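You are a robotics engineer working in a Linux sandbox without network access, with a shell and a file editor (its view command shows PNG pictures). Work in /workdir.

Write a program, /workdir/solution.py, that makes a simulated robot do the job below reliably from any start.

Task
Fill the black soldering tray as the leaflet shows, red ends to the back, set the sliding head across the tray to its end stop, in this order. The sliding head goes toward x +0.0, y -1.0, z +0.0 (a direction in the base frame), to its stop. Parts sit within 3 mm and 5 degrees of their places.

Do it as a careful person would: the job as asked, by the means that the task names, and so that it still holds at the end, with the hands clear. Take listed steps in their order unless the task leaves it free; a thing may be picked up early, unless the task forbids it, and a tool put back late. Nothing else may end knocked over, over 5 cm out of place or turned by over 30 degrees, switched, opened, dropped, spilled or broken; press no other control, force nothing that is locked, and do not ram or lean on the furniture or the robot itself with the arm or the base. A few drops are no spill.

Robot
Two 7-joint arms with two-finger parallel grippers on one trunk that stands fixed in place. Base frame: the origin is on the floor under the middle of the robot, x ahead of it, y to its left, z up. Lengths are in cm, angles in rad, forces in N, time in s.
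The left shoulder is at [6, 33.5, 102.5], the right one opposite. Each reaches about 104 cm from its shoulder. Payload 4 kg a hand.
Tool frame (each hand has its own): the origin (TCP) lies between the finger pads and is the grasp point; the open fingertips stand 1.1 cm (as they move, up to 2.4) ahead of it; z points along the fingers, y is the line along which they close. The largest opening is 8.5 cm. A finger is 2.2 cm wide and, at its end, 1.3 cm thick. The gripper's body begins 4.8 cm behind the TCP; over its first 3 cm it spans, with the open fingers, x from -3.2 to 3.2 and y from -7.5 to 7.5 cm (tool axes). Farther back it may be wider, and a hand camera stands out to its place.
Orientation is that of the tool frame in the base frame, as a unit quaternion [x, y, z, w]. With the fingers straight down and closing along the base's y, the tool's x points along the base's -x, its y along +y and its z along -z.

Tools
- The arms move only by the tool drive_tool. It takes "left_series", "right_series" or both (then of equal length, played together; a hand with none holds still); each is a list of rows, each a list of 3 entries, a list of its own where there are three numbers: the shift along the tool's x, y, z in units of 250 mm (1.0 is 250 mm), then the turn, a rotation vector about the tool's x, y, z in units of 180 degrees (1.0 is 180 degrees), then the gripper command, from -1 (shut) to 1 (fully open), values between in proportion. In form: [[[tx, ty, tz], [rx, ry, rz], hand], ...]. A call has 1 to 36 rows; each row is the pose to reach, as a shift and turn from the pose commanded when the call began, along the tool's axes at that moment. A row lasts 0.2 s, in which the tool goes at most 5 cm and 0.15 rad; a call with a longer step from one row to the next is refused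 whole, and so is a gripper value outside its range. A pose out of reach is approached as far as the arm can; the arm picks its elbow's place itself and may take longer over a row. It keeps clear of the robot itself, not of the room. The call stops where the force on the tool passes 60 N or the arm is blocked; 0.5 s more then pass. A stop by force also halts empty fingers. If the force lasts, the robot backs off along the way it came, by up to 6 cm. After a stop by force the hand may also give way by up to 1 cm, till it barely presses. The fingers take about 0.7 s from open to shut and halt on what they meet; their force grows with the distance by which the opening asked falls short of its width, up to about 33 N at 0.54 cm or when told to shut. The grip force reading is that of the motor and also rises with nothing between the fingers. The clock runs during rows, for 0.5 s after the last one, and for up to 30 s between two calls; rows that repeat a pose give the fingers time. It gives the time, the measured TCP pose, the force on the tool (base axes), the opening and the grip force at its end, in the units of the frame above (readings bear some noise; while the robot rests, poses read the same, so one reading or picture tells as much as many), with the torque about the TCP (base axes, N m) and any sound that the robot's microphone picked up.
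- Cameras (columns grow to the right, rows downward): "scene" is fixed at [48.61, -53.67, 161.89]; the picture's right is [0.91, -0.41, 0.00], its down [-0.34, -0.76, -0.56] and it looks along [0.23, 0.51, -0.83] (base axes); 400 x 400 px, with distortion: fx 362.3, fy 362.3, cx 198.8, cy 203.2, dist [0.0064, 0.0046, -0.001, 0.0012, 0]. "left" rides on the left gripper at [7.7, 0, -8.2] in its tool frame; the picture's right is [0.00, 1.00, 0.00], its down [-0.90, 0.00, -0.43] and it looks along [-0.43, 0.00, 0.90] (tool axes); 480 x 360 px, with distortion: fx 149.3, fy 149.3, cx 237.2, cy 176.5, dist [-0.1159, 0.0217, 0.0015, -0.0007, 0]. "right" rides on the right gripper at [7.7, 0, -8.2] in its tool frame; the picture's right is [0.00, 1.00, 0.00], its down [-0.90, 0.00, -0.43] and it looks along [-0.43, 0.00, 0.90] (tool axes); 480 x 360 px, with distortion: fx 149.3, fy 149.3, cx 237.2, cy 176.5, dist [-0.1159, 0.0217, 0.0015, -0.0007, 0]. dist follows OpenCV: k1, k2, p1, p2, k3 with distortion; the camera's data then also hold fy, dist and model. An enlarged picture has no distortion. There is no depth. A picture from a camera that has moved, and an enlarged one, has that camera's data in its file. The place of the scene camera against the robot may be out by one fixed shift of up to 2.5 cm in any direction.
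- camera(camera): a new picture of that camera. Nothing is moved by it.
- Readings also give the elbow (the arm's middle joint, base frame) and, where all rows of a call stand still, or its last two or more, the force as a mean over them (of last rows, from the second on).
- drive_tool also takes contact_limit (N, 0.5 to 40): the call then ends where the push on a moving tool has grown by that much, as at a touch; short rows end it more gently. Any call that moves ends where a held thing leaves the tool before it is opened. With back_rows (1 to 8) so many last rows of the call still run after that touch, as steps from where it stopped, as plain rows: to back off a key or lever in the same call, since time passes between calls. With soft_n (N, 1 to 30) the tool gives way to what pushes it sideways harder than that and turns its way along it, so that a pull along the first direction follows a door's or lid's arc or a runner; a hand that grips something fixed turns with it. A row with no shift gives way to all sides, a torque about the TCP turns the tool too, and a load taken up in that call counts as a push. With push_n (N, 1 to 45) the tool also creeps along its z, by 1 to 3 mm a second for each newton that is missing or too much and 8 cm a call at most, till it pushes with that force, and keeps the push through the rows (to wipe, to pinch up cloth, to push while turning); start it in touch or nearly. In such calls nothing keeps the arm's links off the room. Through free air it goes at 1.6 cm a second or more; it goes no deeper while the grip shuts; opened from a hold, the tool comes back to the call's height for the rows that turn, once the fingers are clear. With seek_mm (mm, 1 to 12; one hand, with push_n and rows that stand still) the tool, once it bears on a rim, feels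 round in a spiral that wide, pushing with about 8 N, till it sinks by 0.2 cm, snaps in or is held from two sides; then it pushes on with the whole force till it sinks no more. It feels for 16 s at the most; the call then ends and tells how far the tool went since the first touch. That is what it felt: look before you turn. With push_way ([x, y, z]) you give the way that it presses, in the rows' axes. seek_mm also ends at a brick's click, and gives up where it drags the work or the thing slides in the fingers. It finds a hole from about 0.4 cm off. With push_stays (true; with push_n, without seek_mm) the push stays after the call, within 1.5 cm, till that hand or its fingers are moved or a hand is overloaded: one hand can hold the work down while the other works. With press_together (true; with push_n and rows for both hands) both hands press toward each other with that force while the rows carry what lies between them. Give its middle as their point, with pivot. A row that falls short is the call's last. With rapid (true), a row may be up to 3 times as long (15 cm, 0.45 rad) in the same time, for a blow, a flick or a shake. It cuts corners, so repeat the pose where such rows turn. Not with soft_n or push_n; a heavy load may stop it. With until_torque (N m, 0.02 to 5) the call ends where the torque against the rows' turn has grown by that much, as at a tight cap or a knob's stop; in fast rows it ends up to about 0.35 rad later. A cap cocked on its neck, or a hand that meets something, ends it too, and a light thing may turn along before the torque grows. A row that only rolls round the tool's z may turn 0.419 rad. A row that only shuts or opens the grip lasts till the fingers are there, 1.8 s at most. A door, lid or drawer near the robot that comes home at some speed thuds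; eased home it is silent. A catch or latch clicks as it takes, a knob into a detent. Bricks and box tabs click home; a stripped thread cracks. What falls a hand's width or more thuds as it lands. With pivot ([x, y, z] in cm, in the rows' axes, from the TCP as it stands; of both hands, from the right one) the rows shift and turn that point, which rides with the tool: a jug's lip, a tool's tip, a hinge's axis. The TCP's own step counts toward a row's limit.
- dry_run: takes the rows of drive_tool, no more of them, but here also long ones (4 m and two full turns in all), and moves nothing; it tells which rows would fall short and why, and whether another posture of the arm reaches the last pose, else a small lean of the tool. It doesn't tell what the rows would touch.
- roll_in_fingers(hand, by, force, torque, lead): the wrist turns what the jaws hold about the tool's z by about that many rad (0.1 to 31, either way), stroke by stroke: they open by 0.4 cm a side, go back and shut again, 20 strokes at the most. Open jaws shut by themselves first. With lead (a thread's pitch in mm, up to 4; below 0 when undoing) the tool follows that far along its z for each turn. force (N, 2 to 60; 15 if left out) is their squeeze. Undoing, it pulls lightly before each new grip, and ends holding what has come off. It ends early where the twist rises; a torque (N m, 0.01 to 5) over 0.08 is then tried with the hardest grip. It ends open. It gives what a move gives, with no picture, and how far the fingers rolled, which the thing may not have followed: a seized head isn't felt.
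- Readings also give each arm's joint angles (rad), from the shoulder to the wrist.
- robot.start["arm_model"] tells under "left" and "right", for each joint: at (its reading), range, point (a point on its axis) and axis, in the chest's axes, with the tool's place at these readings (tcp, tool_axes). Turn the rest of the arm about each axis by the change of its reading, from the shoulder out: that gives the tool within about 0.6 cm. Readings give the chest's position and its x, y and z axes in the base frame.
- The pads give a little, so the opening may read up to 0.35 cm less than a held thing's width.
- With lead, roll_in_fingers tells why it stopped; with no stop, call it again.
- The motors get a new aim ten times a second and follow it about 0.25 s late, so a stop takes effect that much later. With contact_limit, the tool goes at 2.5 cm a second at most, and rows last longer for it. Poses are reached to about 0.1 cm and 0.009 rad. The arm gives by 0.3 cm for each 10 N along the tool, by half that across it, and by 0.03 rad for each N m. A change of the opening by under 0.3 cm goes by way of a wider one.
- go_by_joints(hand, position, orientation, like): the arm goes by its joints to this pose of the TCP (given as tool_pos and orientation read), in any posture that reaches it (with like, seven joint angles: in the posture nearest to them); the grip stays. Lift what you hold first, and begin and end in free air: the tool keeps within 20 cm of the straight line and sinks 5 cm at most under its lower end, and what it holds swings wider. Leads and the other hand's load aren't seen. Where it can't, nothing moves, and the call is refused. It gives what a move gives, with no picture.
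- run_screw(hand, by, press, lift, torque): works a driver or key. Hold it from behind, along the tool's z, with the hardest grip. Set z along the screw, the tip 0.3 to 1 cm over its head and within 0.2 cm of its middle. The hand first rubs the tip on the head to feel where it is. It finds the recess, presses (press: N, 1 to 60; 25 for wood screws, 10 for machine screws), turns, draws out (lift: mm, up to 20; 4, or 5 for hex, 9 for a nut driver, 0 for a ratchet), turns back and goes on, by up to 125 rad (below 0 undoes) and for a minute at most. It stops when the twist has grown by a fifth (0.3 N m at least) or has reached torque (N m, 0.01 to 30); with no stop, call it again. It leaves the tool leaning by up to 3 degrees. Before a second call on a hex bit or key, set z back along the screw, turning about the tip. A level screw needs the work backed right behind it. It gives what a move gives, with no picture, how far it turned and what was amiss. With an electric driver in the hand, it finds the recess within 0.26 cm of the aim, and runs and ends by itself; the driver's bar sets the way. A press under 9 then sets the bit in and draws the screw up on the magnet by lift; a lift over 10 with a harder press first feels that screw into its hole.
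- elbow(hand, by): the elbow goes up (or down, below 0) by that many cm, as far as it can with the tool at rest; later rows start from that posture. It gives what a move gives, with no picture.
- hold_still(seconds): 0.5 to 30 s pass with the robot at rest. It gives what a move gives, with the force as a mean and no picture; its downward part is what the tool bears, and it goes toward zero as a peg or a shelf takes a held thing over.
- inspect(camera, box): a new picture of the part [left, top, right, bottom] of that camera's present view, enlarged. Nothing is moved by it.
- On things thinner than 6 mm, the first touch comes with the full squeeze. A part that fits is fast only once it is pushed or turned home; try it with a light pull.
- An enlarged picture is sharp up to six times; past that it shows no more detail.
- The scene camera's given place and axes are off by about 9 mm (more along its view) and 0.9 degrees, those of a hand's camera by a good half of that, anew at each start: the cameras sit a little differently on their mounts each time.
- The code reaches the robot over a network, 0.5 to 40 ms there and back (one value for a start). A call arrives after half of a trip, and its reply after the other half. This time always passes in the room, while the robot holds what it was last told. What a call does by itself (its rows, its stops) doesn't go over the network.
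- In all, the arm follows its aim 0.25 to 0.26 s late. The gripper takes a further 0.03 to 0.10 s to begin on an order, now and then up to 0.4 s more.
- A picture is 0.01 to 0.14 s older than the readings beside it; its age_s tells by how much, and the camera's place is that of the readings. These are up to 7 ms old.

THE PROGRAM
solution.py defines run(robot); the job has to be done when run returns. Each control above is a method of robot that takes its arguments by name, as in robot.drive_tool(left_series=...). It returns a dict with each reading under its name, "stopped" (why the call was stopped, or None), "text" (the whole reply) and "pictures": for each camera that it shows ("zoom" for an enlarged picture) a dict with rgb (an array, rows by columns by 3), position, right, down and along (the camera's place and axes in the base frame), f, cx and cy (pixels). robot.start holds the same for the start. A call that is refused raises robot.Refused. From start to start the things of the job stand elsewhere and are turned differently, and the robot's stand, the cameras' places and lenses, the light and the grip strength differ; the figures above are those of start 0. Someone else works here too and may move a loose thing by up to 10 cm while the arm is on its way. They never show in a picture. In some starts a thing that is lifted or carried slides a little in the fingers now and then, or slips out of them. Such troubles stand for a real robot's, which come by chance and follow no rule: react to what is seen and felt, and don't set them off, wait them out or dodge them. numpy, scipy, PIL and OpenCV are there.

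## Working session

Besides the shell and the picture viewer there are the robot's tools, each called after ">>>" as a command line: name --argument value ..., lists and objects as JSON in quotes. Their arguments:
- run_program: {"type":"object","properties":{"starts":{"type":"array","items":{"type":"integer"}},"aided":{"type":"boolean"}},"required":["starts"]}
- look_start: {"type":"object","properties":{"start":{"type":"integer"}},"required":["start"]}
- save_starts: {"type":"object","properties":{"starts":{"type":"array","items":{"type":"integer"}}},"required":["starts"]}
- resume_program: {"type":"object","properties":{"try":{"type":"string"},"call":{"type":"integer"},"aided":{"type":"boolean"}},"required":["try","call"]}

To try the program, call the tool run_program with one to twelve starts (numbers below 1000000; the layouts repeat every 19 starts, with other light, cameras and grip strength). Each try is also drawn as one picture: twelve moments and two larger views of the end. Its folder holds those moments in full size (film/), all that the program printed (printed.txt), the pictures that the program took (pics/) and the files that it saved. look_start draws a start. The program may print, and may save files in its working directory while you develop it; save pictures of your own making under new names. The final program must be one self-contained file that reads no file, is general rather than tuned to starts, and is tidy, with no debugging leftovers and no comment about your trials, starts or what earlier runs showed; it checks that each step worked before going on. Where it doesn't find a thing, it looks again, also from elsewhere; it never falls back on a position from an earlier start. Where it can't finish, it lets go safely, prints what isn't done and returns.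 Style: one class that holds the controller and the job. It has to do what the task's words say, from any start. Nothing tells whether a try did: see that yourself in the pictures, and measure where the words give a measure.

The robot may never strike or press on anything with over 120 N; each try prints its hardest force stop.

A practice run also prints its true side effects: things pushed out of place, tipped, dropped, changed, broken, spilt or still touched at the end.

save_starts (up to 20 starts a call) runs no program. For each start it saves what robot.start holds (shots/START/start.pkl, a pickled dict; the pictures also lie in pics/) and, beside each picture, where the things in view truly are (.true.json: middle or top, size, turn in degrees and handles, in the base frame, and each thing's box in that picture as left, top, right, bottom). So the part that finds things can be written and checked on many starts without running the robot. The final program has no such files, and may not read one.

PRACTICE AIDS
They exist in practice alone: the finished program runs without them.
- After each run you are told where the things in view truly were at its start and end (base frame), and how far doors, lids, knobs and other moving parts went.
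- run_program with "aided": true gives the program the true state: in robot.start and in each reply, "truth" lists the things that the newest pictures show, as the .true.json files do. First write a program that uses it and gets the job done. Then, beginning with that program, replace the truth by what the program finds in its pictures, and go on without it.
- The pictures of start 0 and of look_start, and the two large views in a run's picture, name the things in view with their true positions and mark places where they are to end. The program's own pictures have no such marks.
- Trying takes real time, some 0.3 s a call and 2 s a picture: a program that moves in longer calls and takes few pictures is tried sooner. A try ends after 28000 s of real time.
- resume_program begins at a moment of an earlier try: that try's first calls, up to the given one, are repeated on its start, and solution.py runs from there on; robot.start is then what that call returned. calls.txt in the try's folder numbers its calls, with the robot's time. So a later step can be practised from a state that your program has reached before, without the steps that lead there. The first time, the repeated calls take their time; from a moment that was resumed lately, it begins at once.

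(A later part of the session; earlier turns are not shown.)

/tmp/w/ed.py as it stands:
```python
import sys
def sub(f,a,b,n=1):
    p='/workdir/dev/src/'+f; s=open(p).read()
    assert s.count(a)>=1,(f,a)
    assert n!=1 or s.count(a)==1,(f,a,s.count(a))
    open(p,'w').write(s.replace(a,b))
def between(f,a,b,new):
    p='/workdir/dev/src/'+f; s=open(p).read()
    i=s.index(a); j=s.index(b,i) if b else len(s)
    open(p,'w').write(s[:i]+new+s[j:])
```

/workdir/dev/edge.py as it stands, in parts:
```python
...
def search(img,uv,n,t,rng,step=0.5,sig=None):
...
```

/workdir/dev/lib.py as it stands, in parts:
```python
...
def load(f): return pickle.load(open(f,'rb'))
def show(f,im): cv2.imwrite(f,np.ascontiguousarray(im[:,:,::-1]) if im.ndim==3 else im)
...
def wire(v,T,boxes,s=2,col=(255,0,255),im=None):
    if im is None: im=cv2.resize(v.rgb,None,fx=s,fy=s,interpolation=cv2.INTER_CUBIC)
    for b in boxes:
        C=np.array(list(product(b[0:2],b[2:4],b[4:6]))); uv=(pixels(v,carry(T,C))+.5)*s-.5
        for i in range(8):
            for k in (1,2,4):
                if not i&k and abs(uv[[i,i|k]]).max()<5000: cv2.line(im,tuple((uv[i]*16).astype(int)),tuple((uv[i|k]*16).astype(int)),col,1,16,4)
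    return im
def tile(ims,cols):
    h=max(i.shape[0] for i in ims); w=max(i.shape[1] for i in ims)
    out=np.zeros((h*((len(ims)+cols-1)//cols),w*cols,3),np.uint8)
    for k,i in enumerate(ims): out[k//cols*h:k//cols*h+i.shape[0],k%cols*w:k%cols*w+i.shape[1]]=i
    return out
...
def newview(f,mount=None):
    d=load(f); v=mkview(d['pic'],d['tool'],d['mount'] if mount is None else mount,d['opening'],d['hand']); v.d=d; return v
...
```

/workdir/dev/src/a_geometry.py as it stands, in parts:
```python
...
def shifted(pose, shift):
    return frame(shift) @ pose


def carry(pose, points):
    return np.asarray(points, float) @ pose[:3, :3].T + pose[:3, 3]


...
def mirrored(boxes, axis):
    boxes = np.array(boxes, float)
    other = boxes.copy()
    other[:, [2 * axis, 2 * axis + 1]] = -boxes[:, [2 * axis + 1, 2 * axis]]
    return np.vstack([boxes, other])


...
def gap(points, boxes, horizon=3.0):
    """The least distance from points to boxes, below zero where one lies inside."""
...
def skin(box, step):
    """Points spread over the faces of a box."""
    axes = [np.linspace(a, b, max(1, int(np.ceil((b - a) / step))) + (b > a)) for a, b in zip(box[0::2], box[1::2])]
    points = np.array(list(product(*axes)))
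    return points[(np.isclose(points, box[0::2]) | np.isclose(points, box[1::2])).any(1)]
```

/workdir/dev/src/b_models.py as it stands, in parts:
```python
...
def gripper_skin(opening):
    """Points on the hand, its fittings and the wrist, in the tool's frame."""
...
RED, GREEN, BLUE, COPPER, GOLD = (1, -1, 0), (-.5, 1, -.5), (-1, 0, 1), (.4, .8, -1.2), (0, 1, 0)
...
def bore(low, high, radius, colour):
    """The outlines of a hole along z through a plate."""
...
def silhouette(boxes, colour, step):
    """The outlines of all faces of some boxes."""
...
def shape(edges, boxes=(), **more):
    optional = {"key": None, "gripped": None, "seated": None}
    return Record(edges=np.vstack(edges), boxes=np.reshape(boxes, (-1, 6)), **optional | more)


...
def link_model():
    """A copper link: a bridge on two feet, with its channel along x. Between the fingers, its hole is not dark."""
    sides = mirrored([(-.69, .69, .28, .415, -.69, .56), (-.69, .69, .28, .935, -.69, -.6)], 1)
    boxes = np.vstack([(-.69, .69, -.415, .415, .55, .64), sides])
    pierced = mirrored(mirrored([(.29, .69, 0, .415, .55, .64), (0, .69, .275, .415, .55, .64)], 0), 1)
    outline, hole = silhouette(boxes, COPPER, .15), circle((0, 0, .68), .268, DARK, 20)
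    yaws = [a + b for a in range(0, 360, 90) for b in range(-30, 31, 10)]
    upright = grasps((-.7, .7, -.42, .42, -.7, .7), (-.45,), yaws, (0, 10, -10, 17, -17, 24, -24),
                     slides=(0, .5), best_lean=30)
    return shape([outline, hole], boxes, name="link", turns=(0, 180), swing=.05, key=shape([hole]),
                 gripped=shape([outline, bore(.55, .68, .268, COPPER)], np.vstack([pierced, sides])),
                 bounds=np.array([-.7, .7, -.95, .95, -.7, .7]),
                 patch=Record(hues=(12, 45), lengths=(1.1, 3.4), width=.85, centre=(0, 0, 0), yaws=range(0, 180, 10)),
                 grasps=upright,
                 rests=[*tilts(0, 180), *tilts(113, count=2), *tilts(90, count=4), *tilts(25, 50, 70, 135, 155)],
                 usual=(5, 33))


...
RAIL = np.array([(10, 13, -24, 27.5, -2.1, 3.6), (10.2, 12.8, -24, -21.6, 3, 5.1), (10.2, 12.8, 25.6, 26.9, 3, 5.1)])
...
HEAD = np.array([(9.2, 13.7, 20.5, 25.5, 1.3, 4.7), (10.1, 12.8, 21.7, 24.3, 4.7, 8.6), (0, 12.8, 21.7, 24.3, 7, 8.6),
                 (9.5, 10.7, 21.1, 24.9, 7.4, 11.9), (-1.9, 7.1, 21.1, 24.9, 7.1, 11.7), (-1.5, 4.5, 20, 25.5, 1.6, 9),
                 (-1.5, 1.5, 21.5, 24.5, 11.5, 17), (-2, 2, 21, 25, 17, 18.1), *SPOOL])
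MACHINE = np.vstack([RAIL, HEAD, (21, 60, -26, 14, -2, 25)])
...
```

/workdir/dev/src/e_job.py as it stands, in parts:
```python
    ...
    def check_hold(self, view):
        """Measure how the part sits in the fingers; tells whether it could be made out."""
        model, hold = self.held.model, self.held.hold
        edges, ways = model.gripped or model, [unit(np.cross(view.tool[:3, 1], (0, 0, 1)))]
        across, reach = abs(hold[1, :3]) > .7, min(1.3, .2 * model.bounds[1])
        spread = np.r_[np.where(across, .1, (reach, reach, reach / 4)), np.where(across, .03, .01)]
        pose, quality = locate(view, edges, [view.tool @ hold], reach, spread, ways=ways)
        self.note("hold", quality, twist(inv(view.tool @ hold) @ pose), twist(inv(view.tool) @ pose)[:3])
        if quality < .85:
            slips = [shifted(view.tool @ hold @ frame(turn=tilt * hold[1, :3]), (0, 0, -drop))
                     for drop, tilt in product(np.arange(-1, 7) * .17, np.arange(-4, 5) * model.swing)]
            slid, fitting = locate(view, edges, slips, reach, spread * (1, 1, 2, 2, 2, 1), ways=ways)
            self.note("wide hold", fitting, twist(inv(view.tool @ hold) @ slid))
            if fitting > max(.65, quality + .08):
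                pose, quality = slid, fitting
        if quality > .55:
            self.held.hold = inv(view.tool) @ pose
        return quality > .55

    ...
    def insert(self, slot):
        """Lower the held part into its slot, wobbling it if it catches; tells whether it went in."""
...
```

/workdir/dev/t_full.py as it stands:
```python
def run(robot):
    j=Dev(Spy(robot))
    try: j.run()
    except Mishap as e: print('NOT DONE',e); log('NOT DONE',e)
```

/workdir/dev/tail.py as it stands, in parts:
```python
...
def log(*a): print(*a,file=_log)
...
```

```bash
cd /workdir; cat > /tmp/w/c3.py <<'E'
exec(open('/workdir/dev/lib.py').read())
v=newview('/workdir/runs/028_start0/v037.pkl'); T=v.d['tray']; pre=v.tool
way=np.array([-0.076,1.278,4.])
for s in (0,.25,.5,.75,1):
    t=inv(T)@shifted(pre,-way*s); out=[]
    for name,P in (('model',gripper_skin(8.5)),('coupler',np.vstack([skin(b,.3) for b in mirrored([(-1,1,5.7,7.3,-9.4,-3.3)],1)])),('driver',np.vstack([skin(b,.3) for b in mirrored([(-.6,.6,3,6.5,-9.3,-7.5)],1)]))):
        Q=carry(t,P); g=[gap(Q,b[None]) for b in MACHINE]; out.append((name,round(min(g),2),int(np.argmin(g))))
    print(s,out)
ims=[]
for k in (32,37,38):
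    v=newview(f'/workdir/runs/028_start0/v{k:03d}.pkl'); ims.append(wire(v,T,np.vstack([RAIL,HEAD[:8]]),1.3))
show('/tmp/w/o.png',tile(ims,3))
E
python3 /tmp/w/c3.py; ls runs/028_start0/film; grep -n "t=" runs/028_start0/calls.txt | sed -n '99,102p' | cut -c1-150
```

```text
0 [('model', np.float64(1.27), 11), ('coupler', np.float64(-0.84), 12), ('driver', np.float64(-0.12), 11)]
0.25 [('model', np.float64(0.87), 3), ('coupler', np.float64(-0.87), 11), ('driver', np.float64(-0.1), 11)]
0.5 [('model', np.float64(0.42), 3), ('coupler', np.float64(-0.5), 11), ('driver', np.float64(-0.08), 11)]
0.75 [('model', np.float64(0.5), 3), ('coupler', np.float64(-0.49), 4), ('driver', np.float64(-0.16), 4)]
1 [('model', np.float64(0.36), 11), ('coupler', np.float64(-0.34), 4), ('driver', np.float64(-0.12), 4)]
00_0s.png
01_21s.png
02_43s.png
03_64s.png
04_83s.png
05_106s.png
06_133s.png
07_162s.png
08_224s.png
09_279s.png
10_349s.png
11_395s.png
```

```bash
cd /workdir; cat > /tmp/w/c4.py <<'E'
exec(open('/workdir/dev/lib.py').read())
import re
C=np.vstack([skin(b,.3) for b in mirrored([(-1,1,5.7,7.3,-9.4,-3.3),(-.6,.6,3,6.5,-9.3,-7.5)],1)])
for r in ('024_start0','028_start0','028_start16'):
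    L=open(f'/workdir/runs/{r}/log.txt').read().split('\n')
    for i,l in enumerate(L):
        m=re.search(r'look (\d+) sight left',l)
        if not m: continue
        d=load(f'/workdir/runs/{r}/v{int(m[1]):03d}.pkl'); T=d['tray']
        if (inv(T)@d['tool'])[0,3]<12: continue
        nxt=next((x for x in L[i+1:] if 'drive' in x),None)
        if not nxt: continue
        p=np.array(eval(re.search(r'p=(\[.*?\])',nxt)[1])); F=re.search(r'F=(\[.*?\])',nxt)[1]
        out=[]
        for s in ((0,.5,1) if 'soft' in nxt else (0,)):
            t=inv(T)@shifted(d['tool'],(p-d['tool'][:3,3])*s)
            g=[gap(carry(t,C),b[None]) for b in MACHINE]; g2=[gap(carry(t,gripper_skin(round(d['opening'],1))),b[None]) for b in MACHINE]
            out.append(f'{min(g):5.2f}@{np.argmin(g)} own {min(g2):5.2f}@{np.argmin(g2)}')
        print(r,m[1],'op %.1f'%d['opening'],'head',[t['now'] for t in d['truth'] if 'head' in t['name']],' | '.join(out),F,'stop' if 'stopped' in nxt else '')
E
python3 /tmp/w/c4.py
```

```text
024_start0 28 op 2.4 head [0.0] -0.49@14 own  0.03@19 | -1.20@13 own -0.02@19 | -1.42@11 own  0.01@19 [2.1, -2.1, 0.6] stop
024_start0 31 op 2.5 head [-0.0] -1.60@14 own  0.46@11 | -1.59@12 own  0.47@11 | -1.46@11 own  0.26@3 [3.6, 0.0, 1.0] stop
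024_start0 35 op 2.1 head [-0.0] -1.58@14 own  1.09@4 | -1.16@14 own  1.13@11 | -0.32@14 own  1.06@11 [0.5, 0.7, -0.4] 
024_start0 45 op 2.6 head [-0.0] -0.83@4 own  1.42@3 | -1.22@4 own  0.91@3 | -1.25@4 own  0.33@3 [2.2, 0.2, 0.1] stop
024_start0 61 op 2.5 head [-0.0] -0.75@11 own  1.48@3 | -0.50@13 own  1.46@11 |  0.26@14 own  1.37@11 [0.3, -0.2, -0.4] 
024_start0 69 op 2.2 head [-0.0] -1.60@13 own  0.15@4 | -1.58@13 own  0.15@3 | -1.57@12 own  0.10@3 [-0.2, -1.9, -0.4] stop
028_start0 37 op 8.5 head [0.03] -0.84@12 own  1.27@11 | -0.49@11 own  0.42@3 | -0.37@4 own  0.40@3 [-2.5, 2.3, 2.7] 
028_start0 38 op 2.6 head [0.88] -1.11@11 own  1.62@11 [-0.2, -0.2, -0.3] 
028_start0 39 op 2.7 head [0.88] -0.60@11 own  2.10@3 | -1.04@11 own  1.39@3 | -1.21@4 own  0.85@2 [-0.1, 0.6, 0.7] 
028_start16 27 op 2.5 head [0.0] -0.73@11 own  2.01@3 | -1.15@11 own  1.14@3 | -1.24@3 own  0.84@11 [-0.3, -0.2, 0.3] 
028_start16 30 op 2.0 head [0.0]  1.11@11 own  1.92@0 |  0.63@11 own  1.10@0 |  0.19@11 own  0.56@2 [0.9, -0.5, 1.2] 
```

```bash
cd /workdir; sed -i 's/^C=np.*/def CC(op):\n    y,z=op\/2,fingertip(op); a=np.arcsin((y-.57)\/5.75); d=np.arcsin(3.68\/5.75)-a\n    e=np.array([3.06+3.18*np.cos(d-.13),-8.1+3.18*np.sin(d-.13)]); h=np.array([y+2.55,z-4.9])\n    return np.array([(x,s*(p[0]+u),p[1]+w) for p in [*np.linspace((3.06,-8.1),e,8),*np.linspace(e,h,12)] for x in(-.9,0,.9) for s in(1,-1) for u,w in((.6,0),(-.6,0),(0,.6),(0,-.6))])/; s/carry(t,C)/carry(t,CC(d["opening"]))/' /tmp/w/c4.py; python3 /tmp/w/c4.py
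```

```text
024_start0 28 op 2.4 head [0.0] -0.30@13 own  0.03@19 | -0.54@11 own -0.02@19 | -0.41@4 own  0.01@19 [2.1, -2.1, 0.6] stop
024_start0 31 op 2.5 head [-0.0] -1.48@12 own  0.46@11 | -0.94@11 own  0.47@11 | -1.27@4 own  0.26@3 [3.6, 0.0, 1.0] stop
024_start0 35 op 2.1 head [-0.0] -1.17@11 own  1.09@4 | -0.94@15 own  1.13@11 | -0.05@14 own  1.06@11 [0.5, 0.7, -0.4] 
024_start0 45 op 2.6 head [-0.0]  0.45@11 own  1.42@3 | -0.21@11 own  0.91@3 | -0.69@4 own  0.33@3 [2.2, 0.2, 0.1] stop
024_start0 61 op 2.5 head [-0.0]  0.54@11 own  1.48@3 |  0.53@11 own  1.46@11 |  0.62@14 own  1.37@11 [0.3, -0.2, -0.4] 
024_start0 69 op 2.2 head [-0.0] -0.98@12 own  0.15@4 | -0.91@11 own  0.15@3 | -0.83@11 own  0.10@3 [-0.2, -1.9, -0.4] stop
028_start0 37 op 8.5 head [0.03] -0.18@11 own  1.27@11 | -0.22@4 own  0.42@3 | -0.19@3 own  0.40@3 [-2.5, 2.3, 2.7] 
028_start0 38 op 2.6 head [0.88] -0.39@11 own  1.62@11 [-0.2, -0.2, -0.3] 
028_start0 39 op 2.7 head [0.88] -0.08@11 own  2.10@3 | -0.23@4 own  1.39@3 | -0.67@4 own  0.85@2 [-0.1, 0.6, 0.7] 
028_start16 27 op 2.5 head [0.0] -0.06@11 own  2.01@3 | -0.26@4 own  1.14@3 | -0.89@4 own  0.84@11 [-0.3, -0.2, 0.3] 
028_start16 30 op 2.0 head [0.0]  2.45@2 own  1.92@0 |  1.37@11 own  1.10@0 |  0.86@3 own  0.56@2 [0.9, -0.5, 1.2] 
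```

```bash
cd /workdir; cat > /tmp/w/e1.py <<'E'
import sys; sys.path.insert(0,'/tmp/w')
from ed import *
sub('b_models.py','''    yaws = [a + b for a in range(0, 360, 90)''','''    rim = silhouette(boxes, COPPER, .1)
    rim = rim[(rim[:, 2] > .5) | (abs(rim[:, 0]) > .45) & (abs(rim[:, 1]) > .3)]
    yaws = [a + b for a in range(0, 360, 90)''')
sub('b_models.py','gripped=shape([outline, bore(','gripped=shape([rim, bore(')
sub('e_job.py','        if quality < .85:\n            slips','        if quality < .82:\n            slips')
sub('e_job.py','max(.65, quality + .08)','max(.65, quality + .15)')
E
python3 /tmp/w/e1.py; dev/build.sh t_full.py
```

```text
1364 solution.py
```

>>> run_program --starts '[1,7]' --aided true

```text
start 1: the program ran to its end; ended at 645 s after 283 calls; force stops 0; side effects: none; picture: runs/029_start1/film.png
truly, at the start (base frame, cm): red-ended solar panel middle [57.5, 29.0, 75.5], turned 179.0 degrees; red-ended solar panel middle [57.5, 22.3, 75.5], turned -179.0 degrees; red-ended solar panel middle [57.4, 15.6, 75.5], turned 0.0 degrees; red-ended solar panel middle [57.3, 8.9, 75.5], turned 178.0 degrees; red-ended solar panel middle [57.3, 2.2, 75.5], turned -2.0 degrees; red-ended solar panel middle [57.2, -4.5, 75.5], turned 179.0 degrees; red-ended solar panel middle [57.1, -11.2, 75.5], turned 177.0 degrees; red-ended solar panel middle [57.0, -17.9, 75.5], turned -1.0 degrees; copper link middle [64.9, 31.8, 74.7], turned -13.0 degrees; copper link middle [68.4, 31.8, 74.7], turned -23.0 degrees; copper link middle [72.9, 33.5, 74.7], turned -14.0 degrees; copper link middle [88.3, 27.8, 74.7], turned -17.0 degrees; hold-down bar middle [72.2, -31.2, 74.6], turned -2.0 degrees; hold-down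 bar middle [70.7, -37.6, 74.6], turned -11.0 degrees; sliding head middle [76.1, 21.0, 85.6], slid to 0.0 (shut 0.0, open 41.0); long panel board middle [57.3, 5.6, 74.7], turned -91.0 degrees
truly, at the end (base frame, cm): red-ended solar panel middle [67.3, 1.1, 76.1], turned 180.0 degrees; red-ended solar panel middle [67.4, -5.1, 76.1], turned 180.0 degrees; red-ended solar panel middle [67.3, 7.3, 76.1], turned -180.0 degrees; red-ended solar panel middle [73.7, 7.2, 76.1], turned -180.0 degrees; red-ended solar panel middle [67.3, -11.3, 76.1], turned 180.0 degrees; red-ended solar panel middle [73.7, 1.1, 76.1], turned -180.0 degrees; red-ended solar panel middle [73.7, -5.1, 76.1], turned 180.0 degrees; red-ended solar panel middle [73.7, -11.3, 76.1], turned 180.0 degrees; copper link middle [70.5, 1.0, 77.0], turned -91.0 degrees; copper link middle [70.4, 7.2, 77.0], turned -90.0 degrees; copper link middle [70.6, -11.3, 77.0], turned -90.0 degrees; copper link middle [70.6, -5.1, 77.0], turned -90.0 degrees; hold-down bar middle [73.7, -2.1, 76.9], turned 90.0 degrees; hold-down bar middle [67.3, -2.0, 76.9], turned -90.0 degrees; sliding head middle [76.1, -20.0, 85.6], slid to 41.0 (shut 0.0, open 41.0); red test lead middle [59.5, 47.8, 74.3]
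truly, parts that move: sliding head slides from 0 (shut) to 410 (open) mm: 0 at the start, 0 to 410 on the way, 410 at the end
Done: the tray is filled and the head stands at its stop.

start 7: the program ran to its end; ended at 926 s after 348 calls; force stops 0; side effects: none; picture: runs/029_start7/film.png
truly, at the start (base frame, cm): red-ended solar panel middle [57.4, 29.0, 75.5], turned 180.0 degrees; red-ended solar panel middle [57.4, 22.3, 75.5], turned -178.0 degrees; red-ended solar panel middle [57.3, 15.6, 75.5], turned 1.0 degrees; red-ended solar panel middle [57.2, 8.9, 75.5], turned 179.0 degrees; red-ended solar panel middle [57.2, 2.2, 75.5], turned -1.0 degrees; red-ended solar panel middle [57.1, -4.5, 75.5], turned 180.0 degrees; red-ended solar panel middle [57.1, -11.2, 75.5], turned 178.0 degrees; red-ended solar panel middle [57.0, -17.9, 75.5], turned 0.0 degrees; copper link middle [71.9, 35.7, 74.7], turned -13.0 degrees; copper link middle [64.5, 28.8, 74.7], turned 2.0 degrees; copper link middle [87.3, 24.5, 74.7], turned -13.0 degrees; copper link middle [77.1, 34.0, 74.7], turned -5.0 degrees; hold-down bar middle [67.4, -30.8, 74.6], turned 0.0 degrees; hold-down bar middle [74.8, -38.1, 74.6], turned -2.0 degrees; sliding head middle [76.1, 21.0, 85.6], slid to 0.0 (shut 0.0, open 41.0); long panel board middle [57.2, 5.6, 74.7], turned -90.0 degrees
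truly, at the end (base frame, cm): red-ended solar panel middle [67.3, 1.0, 76.1], turned 180.0 degrees; red-ended solar panel middle [67.3, -5.1, 76.1], turned 180.0 degrees; red-ended solar panel middle [67.4, 7.3, 76.1], turned -180.0 degrees; red-ended solar panel middle [73.7, 7.2, 76.1], turned -180.0 degrees; red-ended solar panel middle [67.3, -11.2, 76.1], turned 180.0 degrees; red-ended solar panel middle [73.7, 1.1, 76.1], turned -180.0 degrees; red-ended solar panel middle [73.7, -5.1, 76.1], turned -180.0 degrees; red-ended solar panel middle [73.7, -11.2, 76.1], turned -180.0 degrees; copper link middle [70.6, 1.0, 77.0], turned -89.0 degrees; copper link middle [70.4, 7.3, 77.0], turned 90.0 degrees; copper link middle [86.9, 33.3, 74.7], turned -6.0 degrees; copper link middle [70.5, -5.1, 77.0], turned -90.0 degrees; hold-down bar middle [67.4, -30.8, 74.6], turned 0.0 degrees; hold-down bar middle [74.8, -38.1, 74.6], turned -2.0 degrees; sliding head middle [76.1, 21.0, 85.6], slid to 0.0 (shut 0.0, open 41.0); red test lead middle [59.5, 47.8, 74.3]
truly, parts that move: sliding head slides from 0 (shut) to 410 (open) mm: 0 at the start, 0 to 0 on the way, 0 at the end
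Not done: a link would not go into its place. Parts not in place: link, bar, bar. The head is not at its stop.
```

```bash
cd /workdir; cat > dev/lg2.sh <<'E'
#!/bin/bash
# lg2.sh RUN FROM [TO]: compact log
sed -n "/$2/,${3:-\$}p" /workdir/runs/$1/log.txt | sed 's/ q=\[[^]]*\]//; s/contact_limit/c/; s/the force on the tool.*//; s/drive //; s/  */ /g' | cut -c1-170 | grep -v 'local tray'
E
chmod +x dev/lg2.sh; dev/lg2.sh 029_start7 'FILL 11' | head -150
```

```text
# FILL 11 link call 210 t 454.8
# PLAN left link [87.292 24.27 74.783] cost 21.259 room 0.73 att [-28. -20. -8.] 0.84 2.0 [0.316 2.015 3.672]
 [211] t=484.4 l n=33 p=[87.78, 27.36, 80.93] F=[0.1, 0.3, 0.4] w=2.02 g=0.1 
 [212] look 76 sight left [87.3 24.3 74.8] r=4.1
 truth link [87.3, 24.5, 74.7] -13.0 0
# sight 1.0 [-0.108 -0.19 0.008 0.001 -0.002 0.016]
# room now 0.874 stretch 71.496
 [213] t=488.6 l n=18 p=[87.64, 25.6, 77.26] F=[0.6, -0.5, -0.1] w=2.02 g=0.0 {'c': 4, 'soft_n': 30} 
# approach left 0.006
 [214] t=489.7 l n=1 p=[87.59, 25.58, 77.51] F=[-0.3, 0.9, 3.1] w=0.93 g=34.4 
 [215] t=492.1 l n=9 p=[87.88, 27.49, 80.86] F=[0.2, -0.4, -0.8] w=0.93 g=33.6 {'c': 12, 'soft_n': 30} 
 [216] t=496.2 l n=36 p=[78.93, 30.85, 80.71] F=[0.1, -0.6, -0.7] w=0.0 g=26.4 stopped in row 8 (left hand): the held thing left the tool; the commanded pose is now the m
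 TEXT stopped in row 8 (left hand): the held thing left the tool; the commanded pose is now the measured one
# MISHAP a part slipped out of the fingers
 [217] t=498.4 l n=8 p=[65.42, 33.26, 92.05] F=[0.0, 0.2, -0.3] w=8.52 g=0.1 
 [218] look 77 survey left [70.5 33. 74. ] r=15.8
 [219] t=500.2 l n=6 p=[79.48, 38.07, 91.96] F=[-0.3, -0.2, 0.4] w=8.52 g=0.0 
 [220] look 78 survey left [84.5 38.1 74. ] r=15.8
 [221] look 79 notice left [86.9 33.4 75.3] r=3.7
# identify link 0.854 [86.909 33.365 74.707 0.121 2.469 1.833]
 [222] look 80 notice left [79.5 55.3 75.3] r=3.7
# identify link 0.438 [78.931 57.353 71.943 -0.029 -2.819 -1.105]
 [223] t=505.9 l n=6 p=[81.54, 33.16, 80.74] F=[1.0, -0.4, 0.5] w=8.52 g=0.1 
 [224] look 81 examine left [86.9 33.4 74.7] r=4.0
 [225] t=509.6 l n=15 p=[83.42, 37.4, 80.91] F=[0.5, 0.3, -0.1] w=8.52 g=0.1 
 [226] look 82 examine left [86.9 33.4 74.7] r=4.0
# EXAMINE 1.0 2 [86.985 33.36 74.746] tilt 115.586
 [227] t=525.9 l n=8 p=[67.7, 37.52, 91.95] F=[-0.5, -0.9, -0.9] w=8.52 g=0.0 
 [228] look 83 survey left [70.5 33. 74. ] r=15.8
 [229] look 84 notice left [86.8 33.1 75.3] r=3.7
# identify link 0.967 [86.787 33.26 74.972 0.201 2.607 1.688]
 [230] t=530.6 l n=18 p=[81.57, 33.16, 81.01] F=[0.2, 0.3, -0.4] w=8.52 g=0.1 
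 [231] look 85 examine left [86.8 33.3 75. ] r=4.0
 [232] t=534.2 l n=15 p=[83.41, 37.35, 81.21] F=[0.1, 0.2, -0.8] w=8.52 g=0.1 
 [233] look 86 examine left [86.8 33.3 75. ] r=4.0
# EXAMINE 0.971 2 [86.939 33.307 74.826] tilt 115.131
 [234] t=550.3 l n=16 p=[62.33, 33.06, 90.77] F=[-0.6, -0.7, 0.7] w=8.52 g=0.1 
 [235] look 87 survey left [70.5 33. 74. ] r=15.8
 [236] look 88 notice left [86.2 33.2 75.3] r=3.7
# identify link 0.983 [86.66 33.286 74.929 -1.979 0.146 -0.053]
 [237] t=553.4 l n=9 p=[81.3, 33.33, 81.15] F=[0.0, -0.4, -0.1] w=8.52 g=0.0 
 [238] look 89 examine left [86.7 33.3 74.9] r=4.0
 [239] t=557.0 l n=15 p=[83.22, 37.48, 81.14] F=[0.3, -0.1, -0.4] w=8.52 g=0.0 
 [240] look 90 examine left [86.7 33.3 74.9] r=4.0
# EXAMINE 0.941 2 [86.923 33.292 74.726] tilt 114.762
 [241] t=574.9 l n=15 p=[65.43, 33.0, 92.04] F=[0.1, -0.4, -0.6] w=8.52 g=0.1 
 [242] look 91 survey left [70.5 33. 74. ] r=15.8
 [243] t=576.7 l n=6 p=[79.41, 38.09, 92.13] F=[-0.2, 0.1, 0.1] w=8.52 g=0.1 
 [244] look 92 survey left [84.5 38.1 74. ] r=15.8
 [245] look 93 notice left [87. 33.4 75.3] r=3.7
# identify link 0.875 [86.968 33.226 74.931 -0.147 -1.864 2.436]
 [246] look 94 notice left [79.5 55.6 75.3] r=3.7
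# identify link 0.367 [79.027 56.831 72.642 0.026 -2.779 -1.099]
 [247] look 95 notice left [71. 55.5 75.3] r=3.7
# identify link 0.8 [70.719 54.961 75.349 -2.077 -1.443 -0.792]
 [248] t=587.8 l n=6 p=[81.69, 33.29, 81.22] F=[-0.1, 0.3, 0.5] w=8.52 g=0.1 
 [249] look 96 examine left [87. 33.2 74.9] r=4.0
 [250] t=591.4 l n=15 p=[83.47, 37.36, 81.23] F=[0.4, 0.0, 0.0] w=8.52 g=0.1 
 [251] look 97 examine left [87. 33.2 74.9] r=4.0
# EXAMINE 1.0 2 [86.961 33.323 74.697] tilt 114.675
 [252] t=607.8 l n=17 p=[69.05, 55.01, 83.49] F=[-0.3, -0.2, -0.2] w=8.52 g=0.0 
 [253] look 98 examine left [70.7 55. 75.3] r=4.0
 [254] t=610.8 l n=12 p=[69.83, 56.05, 83.42] F=[0.7, -0.7, 0.3] w=8.52 g=0.1 
 [255] look 99 examine left [70.7 55. 75.3] r=4.0
 [256] t=613.8 l n=12 p=[71.06, 56.52, 83.48] F=[-0.3, 0.2, 0.0] w=8.52 g=0.1 
 [257] look 100 examine left [70.7 55. 75.3] r=4.0
# EXAMINE 0.453 3 [70.177 55.954 74.07 ] tilt 67.925
 [258] t=634.4 l n=14 p=[67.9, 37.51, 91.99] F=[-0.1, -0.2, -0.1] w=8.52 g=0.2 
 [259] look 101 survey left [70.5 33. 74. ] r=15.8
 [260] look 102 notice left [86.7 33.2 75.3] r=3.7
# identify link 0.984 [86.739 33.317 74.905 0.203 2.608 1.692]
 [261] t=639.1 l n=18 p=[81.38, 33.28, 81.03] F=[0.1, -0.6, -0.1] w=8.52 g=0.1 
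 [262] look 103 examine left [86.7 33.3 74.9] r=4.0
 [263] t=642.9 l n=15 p=[83.31, 37.39, 81.24] F=[0.6, -0.2, -0.3] w=8.52 g=0.0 
 [264] look 104 examine left [86.7 33.3 74.9] r=4.0
# EXAMINE 0.931 2 [86.936 33.376 74.892] tilt 114.487
 [265] t=660.1 l n=16 p=[62.41, 33.05, 90.83] F=[-0.8, -0.7, -0.1] w=8.52 g=0.1 
 [266] look 105 survey left [70.5 33. 74. ] r=15.8
 [267] look 106 notice left [86.2 33.3 75.3] r=3.7
# identify link 0.952 [86.67 33.33 75.034 0.191 2.588 1.689]
 [268] t=663.0 l n=9 p=[81.22, 33.31, 81.18] F=[-0.2, -0.3, -0.3] w=8.52 g=0.0 
 [269] look 107 examine left [86.7 33.3 75. ] r=4.0
 [270] t=666.6 l n=15 p=[83.17, 37.39, 81.23] F=[-0.1, -0.2, 0.0] w=8.52 g=0.0 
 [271] look 108 examine left [86.7 33.3 75. ] r=4.0
# EXAMINE 0.931 2 [86.974 33.353 74.843] tilt 114.859
 [272] t=682.9 l n=15 p=[65.28, 33.07, 91.91] F=[-0.3, 0.7, 0.1] w=8.52 g=0.0 
 [273] look 109 survey left [70.5 33. 74. ] r=15.8
 [274] t=684.6 l n=6 p=[79.34, 38.15, 91.98] F=[0.4, -0.2, 0.7] w=8.52 g=0.2 
 [275] look 110 survey left [84.5 38.1 74. ] r=15.8
 [276] look 111 notice left [87.1 33.5 75.3] r=3.7
# identify link 0.821 [86.978 33.475 75.47 -0.165 -2.138 2.273]
 [277] look 112 notice left [71.1 55.3 75.3] r=3.7
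# identify link 0.778 [70.88 54.978 75.393 -2.034 -1.469 -0.741]
 [278] t=690.4 l n=5 p=[81.63, 33.46, 81.74] F=[0.7, -0.7, -0.7] w=8.52 g=0.0 
 [279] look 113 examine left [87. 33.5 75.5] r=4.0
 [280] t=694.0 l n=15 p=[83.52, 37.61, 81.69] F=[-0.4, -0.3, 0.6] w=8.52 g=0.1 
 [281] look 114 examine left [87. 33.5 75.5] r=4.0
# EXAMINE 1.0 2 [86.958 33.29 74.723] tilt 114.674
 [282] t=710.3 l n=17 p=[69.4, 54.99, 83.46] F=[-0.4, -1.0, 0.2] w=8.52 g=0.0 
 [283] look 115 examine left [70.9 55. 75.4] r=4.0
 [284] t=713.3 l n=12 p=[69.88, 56.13, 83.66] F=[0.7, -0.1, -0.9] w=8.52 g=0.1 
 [285] look 116 examine left [70.9 55. 75.4] r=4.0
 [286] t=716.2 l n=12 p=[71.17, 56.52, 83.49] F=[-0.2, -0.3, -0.7] w=8.52 g=0.0 
 [287] look 117 examine left [70.9 55. 75.4] r=4.0
# EXAMINE 0.519 3 [70.293 55.927 73.999] tilt 151.415
 [288] t=735.5 l n=14 p=[67.94, 37.47, 91.95] F=[0.4, -0.1, 0.5] w=8.52 g=0.0 
 [289] look 118 survey left [70.5 33. 74. ] r=15.8
 [290] look 119 notice left [86.6 33.3 75.3] r=3.7
# identify link 0.984 [86.705 33.333 74.886 -1.989 0.156 -0.049]
 [291] t=740.1 l n=18 p=[81.32, 33.37, 81.08] F=[0.5, 0.0, -0.6] w=8.52 g=0.1 
 [292] look 120 examine left [86.7 33.3 74.9] r=4.0
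 [293] t=743.7 l n=15 p=[83.38, 37.46, 80.99] F=[-0.3, 0.1, -0.3] w=8.52 g=0.1 
 [294] look 121 examine left [86.7 33.3 74.9] r=4.0
# EXAMINE 0.912 2 [86.864 33.336 74.836] tilt 114.354
 [295] t=758.1 l n=16 p=[62.4, 33.18, 91.0] F=[-0.2, 0.1, -0.1] w=8.52 g=0.0 
 [296] look 122 survey left [70.5 33. 74. ] r=15.8
 [297] look 123 notice left [86.2 33.3 75.3] r=3.7
# identify link 0.984 [86.616 33.408 74.93 -1.982 0.146 -0.036]
 [298] t=761.0 l n=9 p=[81.05, 33.55, 81.2] F=[0.4, -0.2, 0.5] w=8.52 g=0.1 
 [299] look 124 examine left [86.6 33.4 74.9] r=4.0
 [300] t=764.5 l n=15 p=[83.17, 37.49, 80.94] F=[0.0, 0.4, -0.2] w=8.52 g=0.1 
 [301] look 125 examine left [86.6 33.4 74.9] r=4.0
# EXAMINE 0.961 2 [87.002 33.339 74.871] tilt 114.651
 [302] t=779.0 l n=15 p=[65.4, 33.0, 92.07] F=[-0.2, -0.6, 1.0] w=8.52 g=0.1 
 [303] look 126 survey left [70.5 33. 74. ] r=15.8
 [304] t=780.8 l n=6 p=[79.36, 37.84, 91.91] F=[-0.1, 0.2, -0.5] w=8.52 g=0.0 
 [305] look 127 survey left [84.5 38.1 74. ] r=15.8
 [306] look 128 notice left [87. 33.6 75.3] r=3.7
# identify link 0.85 [86.999 33.476 75.11 -0.152 -1.885 2.426]
 [307] t=784.7 l n=5 p=[81.7, 33.19, 81.22] F=[0.9, -1.0, 0.4] w=8.52 g=0.0 
 [308] look 129 examine left [87. 33.5 75.1] r=4.0
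 [309] t=788.3 l n=15 p=[83.52, 37.65, 81.38] F=[-0.3, 0.0, 0.2] w=8.52 g=0.0 
 [310] look 130 examine left [87. 33.5 75.1] r=4.0
# EXAMINE 1.0 2 [86.967 33.488 75. ] tilt 114.462
 [311] t=801.2 l n=8 p=[67.99, 37.34, 92.01] F=[-0.2, -0.1, 0.9] w=8.52 g=0.1 
 [312] look 131 survey left [70.5 33. 74. ] r=15.8
 [313] look 132 notice left [86.6 33.2 75.3] r=3.7
# identify link 0.984 [86.615 33.281 74.893 -1.989 0.155 -0.051]
 [314] t=805.8 l n=18 p=[81.25, 33.24, 81.15] F=[0.6, 0.1, 0.2] w=8.52 g=0.1 
 [315] look 133 examine left [86.6 33.3 74.9] r=4.0
 [316] t=809.4 l n=15 p=[83.21, 37.37, 81.07] F=[-0.7, -0.6, 0.7] w=8.52 g=0.1 
 [317] look 134 examine left [86.6 33.3 74.9] r=4.0
# EXAMINE 0.951 2 [86.962 33.338 74.844] tilt 114.234
 [318] t=825.4 l n=16 p=[62.29, 33.15, 90.82] F=[0.6, -0.2, 0.1] w=8.52 g=0.0 
 [319] look 135 survey left [70.5 33. 74. ] r=15.8
 [320] look 136 notice left [86.2 33.3 75.3] r=3.7
# identify link 0.984 [86.667 33.343 74.928 0.19 2.585 1.689]
 [321] t=828.6 l n=9 p=[81.24, 33.12, 80.97] F=[-0.4, -0.4, -0.1] w=8.52 g=0.1 
 [322] look 137 examine left [86.7 33.3 74.9] r=4.0
 [323] t=832.2 l n=15 p=[83.08, 37.43, 81.02] F=[0.0, 0.6, 0.1] w=8.52 g=0.1 
```

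```bash
cd /workdir; ls; ls dev dev/src; wc -l dev/src/*; cat dev/src/a_geometry.py
```

```text
__pycache__
dev
pics
runs
shots
solution.py
start0
dev:
base.py
build.sh
core.py
edge.py
fing.py
fit_tray.py
he.py
lg.sh
lg2.sh
lib.py
mont.py
mounts1.pkl
src
t_full.py
t_head.py
t_ins.py
t_prec.py
t_probe.py
t_scale.py
t_survey.py
t_x.py
tail.py
util.py

dev/src:
a_geometry.py
b_models.py
c_vision.py
d_robot.py
e_job.py
   98 dev/src/a_geometry.py
  294 dev/src/b_models.py
  180 dev/src/c_vision.py
  268 dev/src/d_robot.py
  460 dev/src/e_job.py
 1300 total
"""Fill the soldering tray as the leaflet shows, then slide the head to its end stop.

Lengths are in cm, poses are 4x4 matrices, and a box is [x0, x1, y0, y1, z0, z1].
Things are measured by fitting models of their edges to the hand cameras' pictures.
"""
from functools import cache
from heapq import heappop, heappush
from itertools import islice, product
from types import SimpleNamespace as Record

import cv2
import numpy as np
from numpy.linalg import inv, norm
from scipy.optimize import least_squares
from scipy.spatial.transform import Rotation


# ---------------------------------------------------------------- geometry

def frame(position=(0, 0, 0), turn=(0, 0, 0)):
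    pose = np.eye(4)
    pose[:3, :3] = Rotation.from_rotvec(turn).as_matrix()
    pose[:3, 3] = position
    return pose


def twist(pose):
    """The shift and the rotation vector of a pose, as six numbers."""
    return np.r_[pose[:3, 3], Rotation.from_matrix(pose[:3, :3]).as_rotvec()]


def flat(position=(0, 0, 0), yaw=0.0):
    return frame(position, (0, 0, np.radians(yaw)))


def leaning(position, yaw, lean):
    """A tool pose whose fingers lean from straight down toward the camera's side."""
    return flat(position, yaw) @ frame(turn=(0, -np.radians(lean), 0)) @ frame(turn=(np.pi, 0, 0))


def shifted(pose, shift):
    return frame(shift) @ pose


def carry(pose, points):
    return np.asarray(points, float) @ pose[:3, :3].T + pose[:3, 3]


def unit(vectors):
    return vectors / (norm(vectors, axis=-1, keepdims=True) + 1e-12)


def distance(a, b):
    return norm(a[:3, 3] - b[:3, 3])


def angle(a, b):
    return np.degrees(norm(twist(inv(a) @ b)[3:]))


def heading(pose):
    return np.degrees(np.arctan2(pose[1, 0], pose[0, 0]))


def mirrored(boxes, axis):
    boxes = np.array(boxes, float)
    other = boxes.copy()
    other[:, [2 * axis, 2 * axis + 1]] = -boxes[:, [2 * axis + 1, 2 * axis]]
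    return np.vstack([boxes, other])


def grown(boxes, margin):
    return boxes + np.tile((-margin, margin), 3)


def crosses(start, ends, boxes):
    """Which of the lines from one start to many ends pass through a box."""
    way = (ends - start)[:, None] + 1e-9
    a, b = (boxes[:, 0::2] - start) / way, (boxes[:, 1::2] - start) / way
    return (np.minimum(a, b).max(2).clip(min=0) < np.maximum(a, b).min(2).clip(max=1)).any(1)


def gap(points, boxes, horizon=3.0):
    """The least distance from points to boxes, below zero where one lies inside."""
    near = ((boxes[:, 0::2] < points.max(0) + horizon) & (boxes[:, 1::2] > points.min(0) - horizon)).all(1)
    if not near.any():
        return horizon
    out = np.maximum(boxes[near, 0::2] - points[:, None], points[:, None] - boxes[near, 1::2])
    return min(horizon, (norm(out.clip(min=0), axis=2) + out.max(2).clip(max=0)).min())


def skin(box, step):
    """Points spread over the faces of a box."""
    axes = [np.linspace(a, b, max(1, int(np.ceil((b - a) / step))) + (b > a)) for a, b in zip(box[0::2], box[1::2])]
    points = np.array(list(product(*axes)))
    return points[(np.isclose(points, box[0::2]) | np.isclose(points, box[1::2])).any(1)]
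```

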